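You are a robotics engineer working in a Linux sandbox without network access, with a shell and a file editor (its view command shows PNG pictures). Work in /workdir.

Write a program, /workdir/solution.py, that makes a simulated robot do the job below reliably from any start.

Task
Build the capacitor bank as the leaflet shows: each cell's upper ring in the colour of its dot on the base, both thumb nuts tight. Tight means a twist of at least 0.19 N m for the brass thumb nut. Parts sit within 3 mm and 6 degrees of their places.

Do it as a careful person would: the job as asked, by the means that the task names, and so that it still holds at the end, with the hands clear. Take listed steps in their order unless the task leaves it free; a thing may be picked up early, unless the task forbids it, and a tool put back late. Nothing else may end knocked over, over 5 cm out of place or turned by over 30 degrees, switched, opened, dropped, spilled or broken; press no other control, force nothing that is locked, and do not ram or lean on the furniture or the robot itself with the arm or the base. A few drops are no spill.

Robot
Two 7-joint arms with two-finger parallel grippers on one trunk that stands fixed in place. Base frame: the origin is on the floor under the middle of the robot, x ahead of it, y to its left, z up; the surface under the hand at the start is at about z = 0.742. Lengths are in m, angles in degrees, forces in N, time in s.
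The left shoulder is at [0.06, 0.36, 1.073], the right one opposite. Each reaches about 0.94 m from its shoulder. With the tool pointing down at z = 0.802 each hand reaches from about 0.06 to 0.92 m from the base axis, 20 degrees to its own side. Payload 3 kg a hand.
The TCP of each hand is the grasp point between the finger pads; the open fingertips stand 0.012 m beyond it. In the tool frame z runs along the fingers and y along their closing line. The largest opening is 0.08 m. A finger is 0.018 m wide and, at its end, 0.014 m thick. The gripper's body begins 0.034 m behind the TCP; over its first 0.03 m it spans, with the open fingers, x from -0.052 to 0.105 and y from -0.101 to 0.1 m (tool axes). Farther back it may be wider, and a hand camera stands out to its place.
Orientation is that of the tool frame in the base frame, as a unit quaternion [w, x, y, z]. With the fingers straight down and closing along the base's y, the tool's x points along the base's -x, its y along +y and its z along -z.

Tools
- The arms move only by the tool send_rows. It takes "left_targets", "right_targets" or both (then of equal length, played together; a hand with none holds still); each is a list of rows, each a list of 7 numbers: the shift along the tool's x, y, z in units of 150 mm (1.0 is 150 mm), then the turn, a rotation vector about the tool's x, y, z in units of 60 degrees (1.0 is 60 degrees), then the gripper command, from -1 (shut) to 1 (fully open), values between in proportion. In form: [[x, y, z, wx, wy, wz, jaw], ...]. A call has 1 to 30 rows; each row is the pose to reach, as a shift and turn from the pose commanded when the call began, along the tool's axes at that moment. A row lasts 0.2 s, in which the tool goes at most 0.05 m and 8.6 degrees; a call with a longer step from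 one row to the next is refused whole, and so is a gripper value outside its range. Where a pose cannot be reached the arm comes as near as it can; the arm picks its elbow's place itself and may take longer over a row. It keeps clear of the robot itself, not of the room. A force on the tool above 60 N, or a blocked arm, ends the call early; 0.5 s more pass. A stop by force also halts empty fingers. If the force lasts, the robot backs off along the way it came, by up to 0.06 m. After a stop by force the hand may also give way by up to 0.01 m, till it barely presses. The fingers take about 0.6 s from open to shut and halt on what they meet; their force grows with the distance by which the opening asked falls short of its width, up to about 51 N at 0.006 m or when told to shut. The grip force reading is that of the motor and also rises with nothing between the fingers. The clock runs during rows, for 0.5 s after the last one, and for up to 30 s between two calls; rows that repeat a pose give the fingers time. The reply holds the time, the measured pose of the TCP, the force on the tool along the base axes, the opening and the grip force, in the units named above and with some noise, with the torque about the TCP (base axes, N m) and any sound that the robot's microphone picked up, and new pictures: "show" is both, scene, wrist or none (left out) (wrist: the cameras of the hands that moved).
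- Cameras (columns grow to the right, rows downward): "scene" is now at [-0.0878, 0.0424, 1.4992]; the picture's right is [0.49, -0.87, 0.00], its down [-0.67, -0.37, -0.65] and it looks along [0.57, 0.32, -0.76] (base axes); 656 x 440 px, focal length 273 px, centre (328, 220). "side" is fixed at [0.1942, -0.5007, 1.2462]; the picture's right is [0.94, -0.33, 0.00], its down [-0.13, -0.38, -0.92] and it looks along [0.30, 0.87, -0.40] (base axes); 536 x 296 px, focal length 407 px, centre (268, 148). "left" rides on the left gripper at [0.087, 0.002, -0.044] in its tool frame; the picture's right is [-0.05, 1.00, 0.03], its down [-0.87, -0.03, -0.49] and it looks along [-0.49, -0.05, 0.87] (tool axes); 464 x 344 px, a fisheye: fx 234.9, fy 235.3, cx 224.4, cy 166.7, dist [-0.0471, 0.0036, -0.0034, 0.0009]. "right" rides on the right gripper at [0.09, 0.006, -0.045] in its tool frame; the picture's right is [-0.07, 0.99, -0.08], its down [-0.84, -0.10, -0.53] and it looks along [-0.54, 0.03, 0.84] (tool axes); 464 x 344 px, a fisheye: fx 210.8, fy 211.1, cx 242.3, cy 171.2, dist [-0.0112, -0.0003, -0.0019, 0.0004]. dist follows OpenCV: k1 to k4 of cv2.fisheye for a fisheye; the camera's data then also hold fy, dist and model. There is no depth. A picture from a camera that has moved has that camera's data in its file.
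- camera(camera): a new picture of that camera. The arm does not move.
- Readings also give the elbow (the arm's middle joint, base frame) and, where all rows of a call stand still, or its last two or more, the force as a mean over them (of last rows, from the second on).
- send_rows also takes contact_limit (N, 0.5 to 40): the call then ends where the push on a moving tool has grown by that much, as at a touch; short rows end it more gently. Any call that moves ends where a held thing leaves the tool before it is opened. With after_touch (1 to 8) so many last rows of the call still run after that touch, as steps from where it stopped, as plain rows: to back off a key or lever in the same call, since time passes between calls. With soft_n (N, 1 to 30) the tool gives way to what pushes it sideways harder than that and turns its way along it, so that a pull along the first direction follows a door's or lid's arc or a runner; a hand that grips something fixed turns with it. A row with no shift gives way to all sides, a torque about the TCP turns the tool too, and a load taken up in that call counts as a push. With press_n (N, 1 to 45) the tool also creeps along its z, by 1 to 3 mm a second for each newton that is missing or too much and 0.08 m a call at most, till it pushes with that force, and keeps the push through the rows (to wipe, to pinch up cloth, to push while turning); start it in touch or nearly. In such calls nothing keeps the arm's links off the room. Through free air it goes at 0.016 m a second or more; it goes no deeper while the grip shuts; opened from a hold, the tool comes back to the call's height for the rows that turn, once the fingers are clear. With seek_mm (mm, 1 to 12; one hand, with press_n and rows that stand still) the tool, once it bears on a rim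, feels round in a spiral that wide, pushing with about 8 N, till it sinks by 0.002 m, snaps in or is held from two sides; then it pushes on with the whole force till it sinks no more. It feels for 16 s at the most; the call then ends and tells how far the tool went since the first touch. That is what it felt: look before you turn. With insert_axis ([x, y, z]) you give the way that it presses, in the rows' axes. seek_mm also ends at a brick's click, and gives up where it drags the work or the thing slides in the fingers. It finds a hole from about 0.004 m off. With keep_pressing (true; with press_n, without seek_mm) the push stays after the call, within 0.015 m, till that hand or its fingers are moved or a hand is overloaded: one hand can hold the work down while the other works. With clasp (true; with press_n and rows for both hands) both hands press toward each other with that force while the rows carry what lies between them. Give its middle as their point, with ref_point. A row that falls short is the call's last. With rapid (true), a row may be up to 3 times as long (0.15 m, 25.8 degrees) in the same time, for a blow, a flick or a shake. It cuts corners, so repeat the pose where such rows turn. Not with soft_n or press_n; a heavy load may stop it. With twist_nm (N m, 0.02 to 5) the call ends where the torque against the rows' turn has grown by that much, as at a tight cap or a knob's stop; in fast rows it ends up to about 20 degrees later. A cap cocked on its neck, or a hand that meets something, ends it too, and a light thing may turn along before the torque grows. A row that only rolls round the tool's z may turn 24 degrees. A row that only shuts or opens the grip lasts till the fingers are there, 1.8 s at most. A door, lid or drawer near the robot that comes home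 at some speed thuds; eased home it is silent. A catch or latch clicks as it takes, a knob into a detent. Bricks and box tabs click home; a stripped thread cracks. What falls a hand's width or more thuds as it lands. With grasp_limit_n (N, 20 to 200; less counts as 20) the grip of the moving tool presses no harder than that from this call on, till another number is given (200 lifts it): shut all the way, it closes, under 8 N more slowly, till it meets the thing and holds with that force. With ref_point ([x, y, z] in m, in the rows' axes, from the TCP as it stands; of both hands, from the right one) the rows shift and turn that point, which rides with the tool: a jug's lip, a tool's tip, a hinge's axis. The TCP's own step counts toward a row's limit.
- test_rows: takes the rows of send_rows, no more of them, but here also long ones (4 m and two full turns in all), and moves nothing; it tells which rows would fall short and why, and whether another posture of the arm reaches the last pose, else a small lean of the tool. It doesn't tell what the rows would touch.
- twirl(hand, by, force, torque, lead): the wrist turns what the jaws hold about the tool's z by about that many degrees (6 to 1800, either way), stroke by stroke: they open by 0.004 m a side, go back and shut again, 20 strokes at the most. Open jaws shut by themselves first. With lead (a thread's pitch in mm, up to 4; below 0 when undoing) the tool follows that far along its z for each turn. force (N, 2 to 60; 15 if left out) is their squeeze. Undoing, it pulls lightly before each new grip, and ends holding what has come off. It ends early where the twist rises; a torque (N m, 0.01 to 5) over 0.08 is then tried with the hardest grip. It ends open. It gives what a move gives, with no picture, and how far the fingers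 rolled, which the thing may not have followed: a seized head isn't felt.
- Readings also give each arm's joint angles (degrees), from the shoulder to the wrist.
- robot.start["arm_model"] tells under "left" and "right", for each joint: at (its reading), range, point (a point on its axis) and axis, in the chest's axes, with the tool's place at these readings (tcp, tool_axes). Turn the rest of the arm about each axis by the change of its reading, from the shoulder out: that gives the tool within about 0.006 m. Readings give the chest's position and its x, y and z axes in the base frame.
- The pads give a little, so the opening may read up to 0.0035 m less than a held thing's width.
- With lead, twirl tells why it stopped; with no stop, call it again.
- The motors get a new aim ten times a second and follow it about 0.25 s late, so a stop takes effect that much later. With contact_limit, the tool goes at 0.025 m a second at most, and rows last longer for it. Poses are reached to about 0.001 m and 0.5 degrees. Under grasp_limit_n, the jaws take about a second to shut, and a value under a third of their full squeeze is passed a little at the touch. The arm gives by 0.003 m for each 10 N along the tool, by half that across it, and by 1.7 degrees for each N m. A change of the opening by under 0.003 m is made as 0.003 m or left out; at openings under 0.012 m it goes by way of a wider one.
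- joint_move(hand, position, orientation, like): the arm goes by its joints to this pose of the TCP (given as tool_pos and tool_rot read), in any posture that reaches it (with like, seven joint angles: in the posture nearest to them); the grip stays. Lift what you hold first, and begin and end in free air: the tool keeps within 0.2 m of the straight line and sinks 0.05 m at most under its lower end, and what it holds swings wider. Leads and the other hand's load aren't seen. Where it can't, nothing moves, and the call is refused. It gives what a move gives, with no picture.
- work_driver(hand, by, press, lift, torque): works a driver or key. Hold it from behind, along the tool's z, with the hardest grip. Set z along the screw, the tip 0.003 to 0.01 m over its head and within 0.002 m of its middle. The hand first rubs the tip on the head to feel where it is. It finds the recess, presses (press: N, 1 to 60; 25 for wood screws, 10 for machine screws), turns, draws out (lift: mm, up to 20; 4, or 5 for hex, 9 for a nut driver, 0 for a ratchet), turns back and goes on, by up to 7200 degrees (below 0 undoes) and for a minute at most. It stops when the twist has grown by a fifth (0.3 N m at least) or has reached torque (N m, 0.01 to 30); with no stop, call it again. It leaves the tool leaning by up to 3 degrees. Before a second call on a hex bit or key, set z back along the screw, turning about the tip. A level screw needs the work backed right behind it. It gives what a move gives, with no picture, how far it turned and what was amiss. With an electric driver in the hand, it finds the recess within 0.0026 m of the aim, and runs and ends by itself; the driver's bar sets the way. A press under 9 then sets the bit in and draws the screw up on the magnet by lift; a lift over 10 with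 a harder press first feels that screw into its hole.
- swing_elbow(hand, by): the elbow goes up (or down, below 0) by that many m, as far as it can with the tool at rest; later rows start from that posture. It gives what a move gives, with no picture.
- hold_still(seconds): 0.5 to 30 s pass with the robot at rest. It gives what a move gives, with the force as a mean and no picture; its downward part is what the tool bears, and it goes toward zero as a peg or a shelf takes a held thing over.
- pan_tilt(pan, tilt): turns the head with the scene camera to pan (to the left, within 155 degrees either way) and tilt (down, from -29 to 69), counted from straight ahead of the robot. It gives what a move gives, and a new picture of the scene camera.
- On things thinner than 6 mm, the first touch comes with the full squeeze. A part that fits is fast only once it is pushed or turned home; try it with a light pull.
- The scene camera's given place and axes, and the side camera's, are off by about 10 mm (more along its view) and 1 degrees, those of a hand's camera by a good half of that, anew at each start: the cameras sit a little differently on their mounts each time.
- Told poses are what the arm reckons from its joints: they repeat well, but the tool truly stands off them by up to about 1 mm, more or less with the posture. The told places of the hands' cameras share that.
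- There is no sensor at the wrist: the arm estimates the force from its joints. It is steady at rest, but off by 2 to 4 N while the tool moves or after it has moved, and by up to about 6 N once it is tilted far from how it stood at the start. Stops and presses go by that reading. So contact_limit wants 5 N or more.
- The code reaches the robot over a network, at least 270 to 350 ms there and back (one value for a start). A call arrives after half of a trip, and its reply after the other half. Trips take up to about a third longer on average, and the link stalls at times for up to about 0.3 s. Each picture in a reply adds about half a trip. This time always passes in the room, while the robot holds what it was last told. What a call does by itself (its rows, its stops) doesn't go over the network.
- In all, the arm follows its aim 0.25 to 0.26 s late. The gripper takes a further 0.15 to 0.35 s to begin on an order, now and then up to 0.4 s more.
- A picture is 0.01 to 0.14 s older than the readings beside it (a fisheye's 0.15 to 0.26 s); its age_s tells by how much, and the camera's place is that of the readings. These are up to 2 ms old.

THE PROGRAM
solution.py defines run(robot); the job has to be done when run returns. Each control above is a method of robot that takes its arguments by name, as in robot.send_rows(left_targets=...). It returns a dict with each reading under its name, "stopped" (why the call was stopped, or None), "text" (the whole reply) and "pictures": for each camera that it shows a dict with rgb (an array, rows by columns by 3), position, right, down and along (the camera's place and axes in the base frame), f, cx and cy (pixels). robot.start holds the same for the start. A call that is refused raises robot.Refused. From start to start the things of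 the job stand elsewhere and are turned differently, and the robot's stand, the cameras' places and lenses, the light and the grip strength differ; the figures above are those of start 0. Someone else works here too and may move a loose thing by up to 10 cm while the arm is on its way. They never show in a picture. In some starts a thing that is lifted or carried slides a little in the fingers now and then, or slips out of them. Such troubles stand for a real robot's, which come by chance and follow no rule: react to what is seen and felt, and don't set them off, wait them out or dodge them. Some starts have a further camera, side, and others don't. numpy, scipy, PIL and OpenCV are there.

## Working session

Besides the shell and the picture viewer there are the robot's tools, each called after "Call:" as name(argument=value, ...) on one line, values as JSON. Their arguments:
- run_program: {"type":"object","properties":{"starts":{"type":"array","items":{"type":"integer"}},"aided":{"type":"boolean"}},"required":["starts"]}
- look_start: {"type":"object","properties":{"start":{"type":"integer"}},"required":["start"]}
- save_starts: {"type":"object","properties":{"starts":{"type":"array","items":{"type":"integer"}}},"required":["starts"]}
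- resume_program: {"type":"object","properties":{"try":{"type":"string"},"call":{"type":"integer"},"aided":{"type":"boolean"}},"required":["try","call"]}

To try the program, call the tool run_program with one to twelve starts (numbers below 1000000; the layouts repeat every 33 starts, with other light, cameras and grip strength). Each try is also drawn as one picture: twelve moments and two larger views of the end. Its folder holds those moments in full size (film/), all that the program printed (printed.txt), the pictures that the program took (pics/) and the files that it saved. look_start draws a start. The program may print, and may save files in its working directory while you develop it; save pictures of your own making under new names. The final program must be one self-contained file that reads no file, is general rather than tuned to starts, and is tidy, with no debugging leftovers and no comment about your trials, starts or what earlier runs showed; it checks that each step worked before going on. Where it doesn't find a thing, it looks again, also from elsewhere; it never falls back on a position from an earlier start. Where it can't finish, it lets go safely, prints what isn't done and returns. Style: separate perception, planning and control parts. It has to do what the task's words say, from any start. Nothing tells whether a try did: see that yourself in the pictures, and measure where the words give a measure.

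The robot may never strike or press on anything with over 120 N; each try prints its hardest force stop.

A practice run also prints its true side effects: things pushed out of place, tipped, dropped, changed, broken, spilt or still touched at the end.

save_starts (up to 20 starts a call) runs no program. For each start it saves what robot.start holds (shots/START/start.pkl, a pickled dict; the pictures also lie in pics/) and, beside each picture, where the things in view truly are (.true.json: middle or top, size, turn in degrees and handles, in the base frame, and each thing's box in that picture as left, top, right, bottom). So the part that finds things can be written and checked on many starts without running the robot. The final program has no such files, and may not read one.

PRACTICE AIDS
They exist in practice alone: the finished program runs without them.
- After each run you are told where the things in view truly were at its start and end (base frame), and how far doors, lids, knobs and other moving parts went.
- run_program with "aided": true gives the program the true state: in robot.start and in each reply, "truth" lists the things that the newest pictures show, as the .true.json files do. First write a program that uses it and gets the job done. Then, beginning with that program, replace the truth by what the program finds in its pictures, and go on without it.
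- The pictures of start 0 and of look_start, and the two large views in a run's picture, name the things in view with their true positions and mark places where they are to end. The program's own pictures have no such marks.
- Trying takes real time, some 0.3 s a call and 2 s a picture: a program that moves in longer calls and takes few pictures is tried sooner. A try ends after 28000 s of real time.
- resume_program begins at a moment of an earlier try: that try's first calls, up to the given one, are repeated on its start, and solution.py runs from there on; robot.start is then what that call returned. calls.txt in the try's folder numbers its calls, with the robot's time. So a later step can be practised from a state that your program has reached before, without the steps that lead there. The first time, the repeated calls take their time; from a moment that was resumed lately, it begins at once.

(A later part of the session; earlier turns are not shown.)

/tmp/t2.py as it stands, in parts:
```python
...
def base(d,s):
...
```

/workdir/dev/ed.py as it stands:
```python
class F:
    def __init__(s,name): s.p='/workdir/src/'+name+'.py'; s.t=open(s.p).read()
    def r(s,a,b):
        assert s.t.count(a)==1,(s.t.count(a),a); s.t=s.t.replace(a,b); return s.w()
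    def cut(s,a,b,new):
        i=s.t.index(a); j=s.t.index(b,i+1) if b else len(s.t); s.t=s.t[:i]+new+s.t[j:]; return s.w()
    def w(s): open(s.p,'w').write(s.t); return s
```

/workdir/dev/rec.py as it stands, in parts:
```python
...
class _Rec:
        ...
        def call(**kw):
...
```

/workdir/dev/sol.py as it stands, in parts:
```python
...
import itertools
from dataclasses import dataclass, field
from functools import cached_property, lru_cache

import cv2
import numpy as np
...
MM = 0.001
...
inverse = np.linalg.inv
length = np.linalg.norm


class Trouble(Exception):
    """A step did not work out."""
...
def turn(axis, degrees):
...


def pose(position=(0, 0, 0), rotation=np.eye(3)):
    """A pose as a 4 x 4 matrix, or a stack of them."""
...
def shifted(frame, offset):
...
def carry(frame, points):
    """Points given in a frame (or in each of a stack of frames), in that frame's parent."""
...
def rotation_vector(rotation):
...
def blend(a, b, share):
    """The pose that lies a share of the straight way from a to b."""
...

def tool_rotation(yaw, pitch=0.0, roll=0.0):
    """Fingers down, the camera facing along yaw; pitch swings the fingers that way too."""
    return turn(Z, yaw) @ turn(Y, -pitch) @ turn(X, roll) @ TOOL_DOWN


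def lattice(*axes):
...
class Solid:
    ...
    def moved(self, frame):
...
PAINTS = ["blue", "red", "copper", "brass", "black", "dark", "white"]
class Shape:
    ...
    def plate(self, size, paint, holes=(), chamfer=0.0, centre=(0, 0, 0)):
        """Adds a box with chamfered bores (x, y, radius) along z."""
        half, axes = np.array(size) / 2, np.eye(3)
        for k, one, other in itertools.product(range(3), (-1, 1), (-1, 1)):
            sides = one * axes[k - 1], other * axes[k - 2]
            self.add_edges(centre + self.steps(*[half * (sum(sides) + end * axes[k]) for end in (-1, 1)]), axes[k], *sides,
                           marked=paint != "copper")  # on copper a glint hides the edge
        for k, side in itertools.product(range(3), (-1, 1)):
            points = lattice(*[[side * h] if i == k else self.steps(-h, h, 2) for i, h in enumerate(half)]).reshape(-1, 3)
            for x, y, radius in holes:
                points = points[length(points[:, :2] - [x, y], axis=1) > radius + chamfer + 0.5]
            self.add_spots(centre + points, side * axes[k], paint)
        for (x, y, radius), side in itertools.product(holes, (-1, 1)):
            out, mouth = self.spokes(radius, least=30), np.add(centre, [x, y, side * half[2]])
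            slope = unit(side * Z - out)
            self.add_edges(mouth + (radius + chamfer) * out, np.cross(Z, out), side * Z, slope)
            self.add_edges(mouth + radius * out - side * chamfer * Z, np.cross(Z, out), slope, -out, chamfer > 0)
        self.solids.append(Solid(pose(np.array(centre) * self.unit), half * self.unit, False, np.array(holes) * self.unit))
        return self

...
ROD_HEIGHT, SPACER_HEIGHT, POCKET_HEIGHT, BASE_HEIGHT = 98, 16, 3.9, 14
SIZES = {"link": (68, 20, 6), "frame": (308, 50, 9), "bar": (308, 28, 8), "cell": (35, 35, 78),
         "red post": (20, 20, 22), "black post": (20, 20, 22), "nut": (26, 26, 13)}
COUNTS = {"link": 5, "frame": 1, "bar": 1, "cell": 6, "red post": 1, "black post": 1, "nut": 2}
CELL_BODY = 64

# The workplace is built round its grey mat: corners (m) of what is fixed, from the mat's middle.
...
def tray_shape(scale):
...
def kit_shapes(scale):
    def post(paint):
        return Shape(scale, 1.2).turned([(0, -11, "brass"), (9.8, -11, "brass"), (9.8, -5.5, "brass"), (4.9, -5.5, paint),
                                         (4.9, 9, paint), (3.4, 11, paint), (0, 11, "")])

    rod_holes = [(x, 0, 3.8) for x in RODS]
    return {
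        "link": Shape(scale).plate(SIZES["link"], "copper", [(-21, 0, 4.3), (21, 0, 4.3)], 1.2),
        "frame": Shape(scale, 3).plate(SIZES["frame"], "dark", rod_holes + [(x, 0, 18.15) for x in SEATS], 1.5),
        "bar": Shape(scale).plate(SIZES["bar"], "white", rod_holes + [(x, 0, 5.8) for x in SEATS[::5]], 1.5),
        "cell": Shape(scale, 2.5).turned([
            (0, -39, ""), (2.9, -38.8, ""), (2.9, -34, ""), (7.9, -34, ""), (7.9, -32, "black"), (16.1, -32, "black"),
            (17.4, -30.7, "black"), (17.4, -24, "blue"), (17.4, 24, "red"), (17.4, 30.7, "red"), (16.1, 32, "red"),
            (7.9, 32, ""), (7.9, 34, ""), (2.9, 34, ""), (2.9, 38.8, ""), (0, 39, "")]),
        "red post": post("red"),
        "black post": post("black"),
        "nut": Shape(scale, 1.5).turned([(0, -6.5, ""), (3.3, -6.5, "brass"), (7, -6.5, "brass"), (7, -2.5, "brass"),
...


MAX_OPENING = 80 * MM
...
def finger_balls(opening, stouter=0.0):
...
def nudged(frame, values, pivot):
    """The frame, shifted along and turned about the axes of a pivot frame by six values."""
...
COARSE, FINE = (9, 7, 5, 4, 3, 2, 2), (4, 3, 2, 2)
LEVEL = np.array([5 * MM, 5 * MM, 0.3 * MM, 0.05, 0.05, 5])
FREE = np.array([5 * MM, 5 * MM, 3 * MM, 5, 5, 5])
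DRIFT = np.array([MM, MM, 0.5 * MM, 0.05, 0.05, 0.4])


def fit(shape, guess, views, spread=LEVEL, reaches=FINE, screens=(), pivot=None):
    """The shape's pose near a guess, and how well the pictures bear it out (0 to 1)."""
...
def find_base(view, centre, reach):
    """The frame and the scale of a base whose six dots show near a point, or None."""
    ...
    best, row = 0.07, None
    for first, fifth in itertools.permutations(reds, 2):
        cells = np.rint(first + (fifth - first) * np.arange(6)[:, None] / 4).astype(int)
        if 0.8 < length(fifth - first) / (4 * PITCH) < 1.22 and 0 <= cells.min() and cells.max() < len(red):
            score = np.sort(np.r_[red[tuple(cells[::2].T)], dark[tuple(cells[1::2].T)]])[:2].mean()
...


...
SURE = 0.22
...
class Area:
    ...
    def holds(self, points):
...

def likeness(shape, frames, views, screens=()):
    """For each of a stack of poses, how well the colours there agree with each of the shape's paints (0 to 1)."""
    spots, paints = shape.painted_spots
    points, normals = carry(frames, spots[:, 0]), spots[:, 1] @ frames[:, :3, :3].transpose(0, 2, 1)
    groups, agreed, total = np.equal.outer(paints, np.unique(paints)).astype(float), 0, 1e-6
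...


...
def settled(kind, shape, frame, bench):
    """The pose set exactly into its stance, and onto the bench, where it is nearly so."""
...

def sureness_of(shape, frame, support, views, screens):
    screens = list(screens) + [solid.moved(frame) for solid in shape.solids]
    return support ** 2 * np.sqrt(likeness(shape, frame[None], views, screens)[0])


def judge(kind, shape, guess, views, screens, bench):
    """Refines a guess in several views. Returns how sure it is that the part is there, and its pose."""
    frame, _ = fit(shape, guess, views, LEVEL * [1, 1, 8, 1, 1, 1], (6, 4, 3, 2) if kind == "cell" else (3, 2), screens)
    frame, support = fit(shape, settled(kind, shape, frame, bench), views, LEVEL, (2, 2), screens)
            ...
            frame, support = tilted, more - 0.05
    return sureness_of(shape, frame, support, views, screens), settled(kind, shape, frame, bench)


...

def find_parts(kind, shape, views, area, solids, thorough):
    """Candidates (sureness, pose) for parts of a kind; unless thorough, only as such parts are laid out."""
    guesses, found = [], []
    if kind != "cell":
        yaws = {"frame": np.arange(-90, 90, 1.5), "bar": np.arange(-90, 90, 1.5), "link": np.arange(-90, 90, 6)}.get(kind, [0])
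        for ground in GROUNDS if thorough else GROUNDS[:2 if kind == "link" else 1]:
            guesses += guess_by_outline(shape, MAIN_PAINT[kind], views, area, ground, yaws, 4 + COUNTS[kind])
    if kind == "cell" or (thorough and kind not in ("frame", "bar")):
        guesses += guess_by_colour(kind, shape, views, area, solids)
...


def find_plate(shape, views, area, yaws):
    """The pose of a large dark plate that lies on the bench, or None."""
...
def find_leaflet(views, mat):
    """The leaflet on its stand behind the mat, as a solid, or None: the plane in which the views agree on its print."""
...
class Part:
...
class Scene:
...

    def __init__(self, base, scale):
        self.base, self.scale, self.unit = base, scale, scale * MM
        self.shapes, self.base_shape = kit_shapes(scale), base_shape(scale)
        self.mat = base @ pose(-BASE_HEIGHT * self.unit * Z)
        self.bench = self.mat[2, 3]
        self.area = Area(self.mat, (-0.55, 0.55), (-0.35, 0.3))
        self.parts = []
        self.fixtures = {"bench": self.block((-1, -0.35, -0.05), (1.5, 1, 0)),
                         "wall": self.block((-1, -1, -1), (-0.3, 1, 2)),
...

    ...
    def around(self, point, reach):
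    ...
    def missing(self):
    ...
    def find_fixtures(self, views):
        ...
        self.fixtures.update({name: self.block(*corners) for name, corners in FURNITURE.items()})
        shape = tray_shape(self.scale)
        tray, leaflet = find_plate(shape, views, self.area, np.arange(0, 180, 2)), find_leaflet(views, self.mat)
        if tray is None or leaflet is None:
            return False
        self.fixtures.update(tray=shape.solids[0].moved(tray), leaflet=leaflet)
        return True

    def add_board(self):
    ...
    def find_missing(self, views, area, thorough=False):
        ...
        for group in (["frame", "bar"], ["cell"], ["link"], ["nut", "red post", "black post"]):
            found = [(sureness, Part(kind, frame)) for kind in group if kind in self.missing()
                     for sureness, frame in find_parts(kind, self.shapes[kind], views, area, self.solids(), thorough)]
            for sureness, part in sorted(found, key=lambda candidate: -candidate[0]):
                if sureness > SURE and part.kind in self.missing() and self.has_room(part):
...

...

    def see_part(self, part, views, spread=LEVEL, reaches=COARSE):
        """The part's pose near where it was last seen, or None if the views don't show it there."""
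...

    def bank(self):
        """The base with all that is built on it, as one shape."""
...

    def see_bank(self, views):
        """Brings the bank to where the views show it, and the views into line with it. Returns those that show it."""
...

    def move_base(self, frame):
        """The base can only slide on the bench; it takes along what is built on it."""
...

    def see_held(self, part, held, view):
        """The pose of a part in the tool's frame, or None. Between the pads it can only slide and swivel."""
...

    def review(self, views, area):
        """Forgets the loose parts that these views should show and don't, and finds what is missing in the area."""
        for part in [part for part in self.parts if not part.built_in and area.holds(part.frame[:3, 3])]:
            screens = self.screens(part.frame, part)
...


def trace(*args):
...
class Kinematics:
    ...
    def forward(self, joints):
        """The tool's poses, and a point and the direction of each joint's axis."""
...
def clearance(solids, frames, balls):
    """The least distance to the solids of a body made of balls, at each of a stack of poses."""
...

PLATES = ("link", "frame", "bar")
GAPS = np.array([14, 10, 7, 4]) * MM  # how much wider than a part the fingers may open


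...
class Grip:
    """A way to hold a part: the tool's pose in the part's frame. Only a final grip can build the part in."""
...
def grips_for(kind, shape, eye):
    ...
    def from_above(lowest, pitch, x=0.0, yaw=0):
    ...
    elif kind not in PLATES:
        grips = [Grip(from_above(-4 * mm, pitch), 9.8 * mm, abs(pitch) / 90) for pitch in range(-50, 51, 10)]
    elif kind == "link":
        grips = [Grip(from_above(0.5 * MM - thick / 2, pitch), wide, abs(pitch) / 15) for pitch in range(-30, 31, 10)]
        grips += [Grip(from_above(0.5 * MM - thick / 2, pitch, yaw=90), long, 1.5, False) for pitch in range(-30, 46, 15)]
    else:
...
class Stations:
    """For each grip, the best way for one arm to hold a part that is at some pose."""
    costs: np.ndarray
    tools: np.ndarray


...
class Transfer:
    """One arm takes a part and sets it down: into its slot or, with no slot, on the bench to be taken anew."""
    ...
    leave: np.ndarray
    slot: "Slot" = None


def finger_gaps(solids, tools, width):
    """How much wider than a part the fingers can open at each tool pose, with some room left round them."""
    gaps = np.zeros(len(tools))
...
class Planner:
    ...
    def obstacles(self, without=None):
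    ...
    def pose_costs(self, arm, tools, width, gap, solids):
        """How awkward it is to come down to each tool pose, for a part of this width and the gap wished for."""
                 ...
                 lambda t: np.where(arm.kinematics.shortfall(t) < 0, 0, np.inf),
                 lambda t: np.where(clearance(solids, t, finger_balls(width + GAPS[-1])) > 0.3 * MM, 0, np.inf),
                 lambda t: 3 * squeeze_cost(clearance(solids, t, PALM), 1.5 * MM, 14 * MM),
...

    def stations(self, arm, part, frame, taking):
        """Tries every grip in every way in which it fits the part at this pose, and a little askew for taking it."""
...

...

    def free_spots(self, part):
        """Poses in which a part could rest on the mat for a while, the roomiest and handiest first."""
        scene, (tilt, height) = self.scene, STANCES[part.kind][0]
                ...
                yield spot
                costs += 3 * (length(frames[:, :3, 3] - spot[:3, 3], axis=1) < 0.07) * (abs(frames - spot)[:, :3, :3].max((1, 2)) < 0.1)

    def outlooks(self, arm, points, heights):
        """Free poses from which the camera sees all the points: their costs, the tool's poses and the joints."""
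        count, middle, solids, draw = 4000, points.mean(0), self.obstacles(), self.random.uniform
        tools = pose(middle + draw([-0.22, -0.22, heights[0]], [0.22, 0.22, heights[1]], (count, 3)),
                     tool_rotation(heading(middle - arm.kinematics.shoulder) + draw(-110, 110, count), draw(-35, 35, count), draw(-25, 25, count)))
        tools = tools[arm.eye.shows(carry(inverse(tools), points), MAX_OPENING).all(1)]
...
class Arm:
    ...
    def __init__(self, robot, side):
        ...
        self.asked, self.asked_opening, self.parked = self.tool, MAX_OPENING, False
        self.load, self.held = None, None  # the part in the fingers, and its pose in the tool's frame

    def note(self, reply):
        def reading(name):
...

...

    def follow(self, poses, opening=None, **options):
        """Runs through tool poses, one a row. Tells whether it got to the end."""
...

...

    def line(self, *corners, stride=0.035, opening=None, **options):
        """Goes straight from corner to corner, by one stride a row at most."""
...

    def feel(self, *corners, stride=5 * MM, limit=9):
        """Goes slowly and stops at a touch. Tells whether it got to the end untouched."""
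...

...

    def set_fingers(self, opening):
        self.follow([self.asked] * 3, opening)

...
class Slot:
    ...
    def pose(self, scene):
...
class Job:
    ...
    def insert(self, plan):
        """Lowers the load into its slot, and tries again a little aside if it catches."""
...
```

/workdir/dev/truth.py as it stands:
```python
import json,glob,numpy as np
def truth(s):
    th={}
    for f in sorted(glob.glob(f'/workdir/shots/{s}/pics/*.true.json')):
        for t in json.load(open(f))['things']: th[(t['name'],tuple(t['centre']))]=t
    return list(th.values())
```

```bash
cd /workdir/dev && cp -r ../src ../v/src_ctx3 && python3 - <<'E'
from ed import F
a=F('a_head')
a.r("from dataclasses import dataclass, field","from dataclasses import dataclass, field, replace")
a.r('''def tool_rotation(''','''def is_near(a, b, within):
    """Whether two poses agree that closely, up to a hand's width from their origins."""
    return length(carry(a, 0.05 * np.eye(3)) - carry(b, 0.05 * np.eye(3)), axis=1).max() < within


def tool_rotation(''')
b=F('b_shapes')
b.r('''slope, -out, chamfer > 0)''','''slope, -out, False)''')
b.r('''"link": (68, 20, 6)''','''"link": (67.7, 19.75, 6)''')
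b.r('''[(-21, 0, 4.3), (21, 0, 4.3)], 1.2)''','''[(-21, 0, 4.4), (21, 0, 4.4)], 1)''')

d=F('d_fit')
d.r('''FREE = np.array([5 * MM, 5 * MM, 3 * MM, 5, 5, 5])
''','''FREE = np.array([5 * MM, 5 * MM, 3 * MM, 5, 5, 5])
SEATED = np.array([MM, MM, 0.03 * MM, 0.02, 0.02, 1])
''')

e=F('e_find')
e.r('''def likeness(shape, frames, views, screens=()):
    """For each of a stack of poses, how well the colours there agree with each of the shape's paints (0 to 1)."""
    spots, paints = shape.painted_spots
''','''def likeness(shape, frames, views, screens=(), swapped=False):
    """For each of a stack of poses, how well the colours there agree with each of the shape's paints (0 to 1)."""
    spots, paints = shape.painted_spots
    if swapped:
        paints = np.array([PAINTS.index({"red": "black", "black": "red"}.get(paint, paint)) for paint in PAINTS])[paints]
''')
e.cut('def sureness_of','def judge','''def sureness_of(shape, frame, support, views, screens):
    """From edges and colours; nil if the colours would agree better with red and black swapped."""
    screens = list(screens) + [solid.moved(frame) for solid in shape.solids]
    agreed, swapped = (likeness(shape, frame[None], views, screens, swap)[0] for swap in (False, True))
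    return support ** 2 * np.sqrt(agreed) * (agreed > swapped - 1e-6)


''')
e.r('''    return sureness_of(shape, frame, support, views, screens), settled(kind, shape, frame, bench)
''','''    if kind == "cell" and not sureness_of(shape, frame, support, views, screens):
        frame = frame @ pose(rotation=turn(X, 180))
    return sureness_of(shape, frame, support, views, screens), settled(kind, shape, frame, bench)
''')
e.r('''def find_parts(kind, shape, views, area, solids, thorough):
    """Candidates (sureness, pose) for parts of a kind; unless thorough, only as such parts are laid out."""
    guesses, found = [], []
''','''def find_parts(kind, shape, views, area, solids, hints, thorough):
    """Candidates (sureness, pose) for parts of a kind; unless thorough, only as such parts are laid out."""
    guesses, found = list(hints), []
''')
e.r('''    def __init__(self, base, scale):
        self.base, self.scale''','''    def __init__(self, base, scale):
        self.begin(base, scale)

    def begin(self, base, scale):
        """Knows of nothing but the base, and is wary of where the fixtures may be."""
        self.base, self.scale''')
e.r('''        self.parts = []
        self.fixtures =''','''        self.parts, self.hints = [], []  # hints: places into which a part may have dropped
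        self.fixtures =''')
e.r('''        shape = tray_shape(self.scale)
        tray, leaflet = find_plate(shape, views, self.area, np.arange(0, 180, 2)), find_leaflet(views, self.mat)
        if tray is None or leaflet is None:
            return False
        self.fixtures.update(tray=shape.solids[0].moved(tray), leaflet=leaflet)
        return True
''','''        leaflet = find_leaflet(views, self.mat)
        self.fixtures["leaflet"] = leaflet or self.fixtures["leaflet"]
        return self.find_tray(views, self.area) and leaflet is not None

    def find_tray(self, views, area):
        shape = tray_shape(self.scale)
        tray = find_plate(shape, views, area, np.arange(0, 180, 2))
        if tray is not None:
            self.fixtures["tray"] = shape.solids[0].moved(tray)
        return tray is not None
''')
e.r('''            found = [(sureness, Part(kind, frame)) for kind in group if kind in self.missing()
                     for sureness, frame in find_parts(kind, self.shapes[kind], views, area, self.solids(), thorough)]
''','''            found = []
            for kind in [kind for kind in group if kind in self.missing()]:
                hints = [hint.frame for hint in self.hints if hint.kind == kind]
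                found += [(sureness, Part(kind, frame))
                          for sureness, frame in find_parts(kind, self.shapes[kind], views, area, self.solids(), hints, thorough)]
''')
e.cut('    def see_part','    def bank(','''    def see_part(self, part, guess, views, spread, reaches):
        """How sure it is that the part is near a guess, and its pose there."""
        shape, screens = self.shapes[part.kind], self.screens(guess, part)
        frame, support = fit(shape, guess, views, spread, reaches, screens)
        trace("see", part.kind, shape, guess, frame, views, screens, support, sureness_of(shape, frame, support, views, screens))
        return sureness_of(shape, frame, support, views, screens), frame

    def see_resting(self, part, view, height_doubt):
        """The pose of a part near where it was last seen, or None if the view doesn't show it there."""
        turns = part.kind in PLATES or abs(part.frame[2, 2]) < 0.9
        spread = np.array([5 * MM, 5 * MM, height_doubt, 0.05, 0.05, 5 if turns else 0.01])
        sureness, frame = max((self.see_part(part, part.frame, [view], spread, reaches) for reaches in (FINE, COARSE)), key=first)
        return frame if sureness > 0.8 * SURE else None

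    def see_placed(self, part, place, views):
        """The pose of a part near its place, or None. It is taken to sit flat, unless the views speak against that."""
        flat_sureness, flat = self.see_part(part, place, views, SEATED, FINE)
        free_sureness, free = max((self.see_part(part, guess, views, FREE, FINE) for guess in (part.frame, shifted(place, 4 * MM * Z))), key=first)
        if max(flat_sureness, free_sureness) < 0.8 * SURE:
            return None
        return flat if flat_sureness > 0.72 * free_sureness else free

''')
e.r('''    def move_base(self, frame):''','''    def find_bank(self, views):
        """Finds the bank, also if it has been moved a long way. Returns the views that show it."""
        for view in views:
            found = find_base(view, self.base[:3, 3], 0.28)
            if found and abs(found[1] / self.scale - 1) < 0.03 and not is_near(found[0], self.base, 3 * MM):
                self.move_base(found[0])
        return self.see_bank(views)

    def move_base(self, frame):''')
e.cut('    def see_held','    def review','''    def see_held(self, part, held, slack, view):
        """The pose of a part in the tool's frame, or None.

        Between the pads it can only slide and swivel, and twist by the slack of a grip that is askew.
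        """
        shape, tool, screens = self.shapes[part.kind], view.tool, self.screens(view.tool, part, 0.12)
        spread, best = np.array([3 * MM, (0.3 + 0.1 * slack) * MM, 3 * MM, 0.3 + slack, 6, 0.3 + slack]), (0, held)
        slides = lattice([-6 * MM, 0, 6 * MM], [0], [-4 * MM, 0, 4 * MM, 8 * MM], [0], [-16, -8, 0, 8, 16], [0]).reshape(-1, 6)
        guesses = np.array([nudged(tool @ held, slide, tool) for slide in slides])
        for guess in [tool @ held, *guesses[np.argsort(-likeness(shape, guesses, [view]))[:12]]]:
            frame, support = fit(shape, guess, [view], spread, (20, 14) * (slack > 3) + COARSE, screens, tool)
            best = max(best, (support, frame), key=first)
            if support > 0.7:
                break
        trace("held", part.kind, shape, tool @ held, best[1], [view], screens, best[0], 0)
        return inverse(tool) @ best[1] if best[0] > 0.45 else None

''')
e.r('''        for part in [part for part in self.parts if not part.built_in and area.holds''','''        self.find_bank(views)
        if area.holds(self.fixtures["tray"].frame[:3, 3]):
            self.find_tray(views, self.around(self.fixtures["tray"].frame[:3, 3], 0.24))
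        for part in [part for part in self.parts if not part.built_in and area.holds''')
a.r('''length = np.linalg.norm
''','''length = np.linalg.norm
first = itemgetter(0)
''').r('''from functools import cached_property, lru_cache
''','''from functools import cached_property, lru_cache
from operator import itemgetter
''')
b.r('''CELL_BODY = 64
''','''PLATES = ("link", "frame", "bar")
CELL_BODY = 64
''')
F('d_gcal').r('for first, fifth in','for one, five in').r('np.rint(first + (fifth - first)','np.rint(one + (five - one)').r('length(fifth - first)','length(five - one)')

g=F('g_plan')
g.r('''PLATES = ("link", "frame", "bar")
GAPS''','GAPS')
g.r('''9.8 * mm, abs(pitch) / 90) for pitch in range(-50, 51, 10)]''','''9.8 * mm, abs(pitch) / 90) for pitch in range(-64, 65, 8)]''')
g.r('''        grips = [Grip(from_above(0.5 * MM - thick / 2, pitch), wide''','''        grips = [Grip(from_above(0.3 * MM - thick / 2, pitch), wide''')
g.r('''[Grip(from_above(0.5 * MM - thick / 2, pitch, yaw=90), long''','''[Grip(from_above(0.3 * MM - thick / 2, pitch, yaw=90), long''')
g.r('''    costs: np.ndarray
    tools: np.ndarray
''','''    grips: list
    costs: np.ndarray
    tools: np.ndarray
''')
g.r('''clearance(solids, t, finger_balls(width + GAPS[-1])) > 0.3 * MM''','''clearance(solids, shifted(t, 1.5 * MM * Z), finger_balls(width + GAPS[-1])) > 0.2 * MM''')
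g.cut('    def stations(','    def free_spots','''    def allows(self, plan, tool):
        """Whether the arm of a transfer can let go at another pose than planned."""
        return np.isfinite(self.pose_costs(plan.arm, tool[None], plan.grip.width, GAPS[2], self.obstacles(plan.part))[0])

    def stations(self, arm, grips, part, frame, taking):
        """Tries every grip in every way in which it fits the part at this pose, and a little askew for taking it."""
        solids, spins = self.obstacles(part), pose(rotation=turn(Z, np.arange(0, 360, 180 if part.kind in PLATES else 10)))
        tools = frame @ spins @ np.array([grip.tool for grip in grips])[:, None]
        axis, skews = Z, np.zeros(1)
        if taking and part.kind == "cell" and abs(frame[2, 2]) < 0.5:
            skews = np.array([0, -14, 14, -27, 27])
        elif taking and part.kind in PLATES:
            axis, skews = frame[:3, 0], np.array([0, -4, 4, -9, 9])
        tools = np.concatenate([pose(tools[..., :3, 3], turn(axis, skew) @ tools[..., :3, :3]) for skew in skews], axis=1)
        costs = np.repeat(8 * (skews != 0) + 3 * abs(skews) / max(skews.max(), 1), len(spins)) + np.zeros((len(grips), 1))
        widths = np.array([grip.width for grip in grips])
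        for width in np.unique(widths):
            chosen, gap = widths == width, GAPS[0 if taking else 2]
            costs[chosen] += self.pose_costs(arm, tools[chosen].reshape(-1, 4, 4), width, gap, solids).reshape(-1, costs.shape[1])
        if not taking:  # the dots show best from in front of the base
            costs += 0.2 * (1 + tools[..., :3, 0] @ self.scene.base[:3, 1])
        best = np.arange(len(grips)), costs.argmin(1)
        return Stations(grips, costs[best], tools[best])

    def both_arms(self, part, frame, taking):
        return {arm: self.stations(arm, self.grips(arm, part.kind), part, frame, taking) for arm in self.arms}

    @staticmethod
    def cheapest(part, takes, leaves, slot):
        """The best transfer, given the arms' stations at its two ends."""
        options = []
        for arm, take in takes.items():
            costs = take.costs + leaves[arm].costs + [grip.cost if grip.final or not slot else np.inf for grip in take.grips]
            k = int(np.argmin(costs))
            options.append(Transfer(costs[k] + 0.4 * arm.parked, arm, part, take.grips[k], take.tools[k], leaves[arm].tools[k], slot))
        return min(options)

    def into_slots(self, part, takes, goals):
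        return min(self.cheapest(part, takes, leaves, slot) for slot, leaves in goals.items())

    def transfer(self, wishes):
        """The best way of one of the parts into one of its slots, by way of a free spot on the bench if need be."""
        leaves, options = {}, []
        for part, slots in wishes.items():
            leaves.update({slot: self.both_arms(part, slot.pose(self.scene), False) for slot in slots if slot not in leaves})
            takes, goals = self.both_arms(part, part.frame, True), {slot: leaves[slot] for slot in slots}
            options.append((min(stations.costs.min() for stations in takes.values()), part, takes, goals))
        best = min(self.into_slots(*option[1:]) for option in options)
        for least, part, takes, goals in sorted(options, key=first):
            for tried, spot in enumerate(self.free_spots(part) if best.cost > least + 7 else []):
                onward = self.into_slots(part, self.both_arms(part, spot, True), goals).cost + 2
                if onward + least < best.cost:
                    relay = self.cheapest(part, takes, self.both_arms(part, spot, False), None)
                    best = min(best, replace(relay, cost=relay.cost + onward))
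                if best.cost < least + 7 + 0.5 * tried:
                    break
        return best

    def onward(self, plan, slots):
        """A new way for a part as it now lies in the fingers: into one of the slots, or else to a free spot."""
        arm, part, grips = plan.arm, plan.part, [replace(plan.grip, tool=inverse(plan.arm.held))]

        def way_to(frame, slot):
            takes = {arm: Stations(grips, np.zeros(1), plan.take[None])}
            return self.cheapest(part, takes, {arm: self.stations(arm, grips, part, frame, False)}, slot)

        planned = [] if plan.slot else [plan.leave @ inverse(plan.grip.tool)]
        for ways, most in (([way_to(slot.pose(self.scene), slot) for slot in slots], np.inf), ([way_to(spot, None) for spot in planned], 4),
                           ((way_to(spot, None) for spot in self.free_spots(part)), np.inf)):
            best = min(ways, default=None)
            if best and best.cost < most:
                return best
        raise Trouble(f"there is no place to set the {part.kind} down")

''')
g.r('''    slot: "Slot" = None
''','''    slot: "Slot" = None

    def __lt__(self, other):
        return self.cost < other.cost
''')
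g.r('''        """Poses in which a part could rest on the mat for a while, the roomiest and handiest first."""''','''        """Poses in which a part could rest for a while: on the mat, the roomiest and handiest first, or in the tray."""''')
g.r('''.max((1, 2)) < 0.1)
''','''.max((1, 2)) < 0.1)
        tray = scene.fixtures["tray"]
        for x, y, _ in tray.holes if part.kind == "cell" else []:
            point = np.r_[carry(tray.frame, [x, y, 0])[:2], scene.bench + CELL_IN_TRAY * scene.unit]
            if all(length((other.frame[:3, 3] - point)[:2]) > 0.058 for other in scene.parts if other is not part):
                yield from pose(point, turn(X, [0, 180]))
''')
b.r('CELL_BODY = 64\n','CELL_BODY, CELL_IN_TRAY = 64, 43\n')

h=F('h_arm')
h.cut('        self.load, self.held = None','    def note','''        self.load, self.held, self.slack = None, None, 0.0  # the part in the fingers, its pose there, how askew it was taken

''')
h.cut('    def follow','    def line','''    def call(self, control, **arguments):
        try:
            return self.note(getattr(self.robot, control)(**arguments))
        except self.robot.Refused as refusal:
            raise Trouble(f"{control} was refused: {refusal}") from refusal

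    def follow(self, poses, opening=None, **options):
        """Runs through tool poses, one a row. Tells whether it got to the end."""
        self.asked_opening = self.asked_opening if opening is None else min(opening, MAX_OPENING)
        jaw = 2 * self.asked_opening / MAX_OPENING - 1
        for start in range(0, len(poses), 30):
            path = np.array([self.asked, *poses[start:start + 30]])
            steps = inverse(self.asked) @ path[1:]
            rows = np.c_[steps[:, :3, 3] / 0.15, rotation_vector(steps[:, :3, :3]) / 60, np.full(len(steps), jaw)]
            self.call("send_rows", **{f"{self.side}_targets": rows.tolist()}, **options)
            if self.stopped:
                passed = [blend(a, b, share) for a, b in zip(path, path[1:]) for share in np.linspace(0, 1, 40)]
                self.assume(min(passed, key=lambda frame: length((frame - self.tool)[:3, 3])), "row's line" in self.stopped)
                return False
            self.assume(path[-1], self.is_at(path[-1], (1.6 + 0.15 * length(self.force)) * MM))
        return True

    def assume(self, asked, holds):
        """Rows count from the pose last asked for, unless the robot has given that up for the measured one."""
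        self.asked = asked if holds else self.tool

''')
h.cut('    def feel','    def set_fingers','''    def feel(self, *corners, stride=0.01, limit=10):
        """Goes slowly and stops at a touch. Tells whether it got to the end untouched."""
        return self.line(*corners, stride=stride, contact_limit=limit)

    def seek(self):
        """Bears down on the load and feels round in a spiral till it sinks."""
        self.follow([self.asked] * 3, press_n=8, seek_mm=4, insert_axis=(-self.asked[2, :3]).tolist())
        self.asked = self.tool

    def swing(self, tool, joints):
        """Goes to a tool pose by the joints. Tells whether it got there."""
        try:
            self.call("joint_move", hand=self.side, position=tool[:3, 3].tolist(), like=np.degrees(joints).tolist(),
                      orientation=np.roll(Rotation.from_matrix(tool[:3, :3]).as_quat(), 1).tolist())
            self.assume(tool, self.is_at(tool, 2 * MM))
        except Trouble:
            path = np.linspace(self.joints, joints, 3 + int(np.degrees(abs(joints - self.joints).max()) / 5))
            self.line(*self.kinematics.forward(path[1:-1])[0], tool)
        return not self.stopped and self.is_at(tool, 0.01)

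    def is_at(self, tool, within):
        return is_near(self.tool, tool, within)

''')
E
grep -n "first" ../src/[a-h]*.py | grep -v '"""' | cut -c1-150; python3 - <<'E'
import sys; sys.path.insert(0,'/workdir/dev')
from truth import truth
for s in (0,1,2,3,12):
    T=truth(s); z=[t['centre'][2] for t in T if t['name']=='blue cell']; print(sorted(z), [t['size'] for t in T if t['name']=='cell frame'])
E
```

```text
../src/a_head.py:27:first = itemgetter(0)
../src/e_find.py:318:        sureness, frame = max((self.see_part(part, part.frame, [view], spread, reaches) for reaches in (FINE, COARSE)), key=first
../src/e_find.py:324:        free_sureness, free = max((self.see_part(part, guess, views, FREE, FINE) for guess in (part.frame, shifted(place, 4 * MM 
../src/e_find.py:379:            best = max(best, (support, frame), key=first)
../src/g_plan.py:177:        for least, part, takes, goals in sorted(options, key=first):
[0.76, 0.76, 0.76, 0.787, 0.787, 0.787] [[0.324, 0.053, 0.009]]
[0.747, 0.747, 0.747, 0.771, 0.771, 0.771] [[0.293, 0.048, 0.009]]
[0.755, 0.755, 0.755, 0.779, 0.779, 0.779] [[0.289, 0.047, 0.008]]
[0.759, 0.759, 0.759, 0.785, 0.785, 0.785] [[0.307, 0.05, 0.009]]
[0.761, 0.761, 0.761, 0.788, 0.788, 0.788] [[0.319, 0.052, 0.009]]
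```

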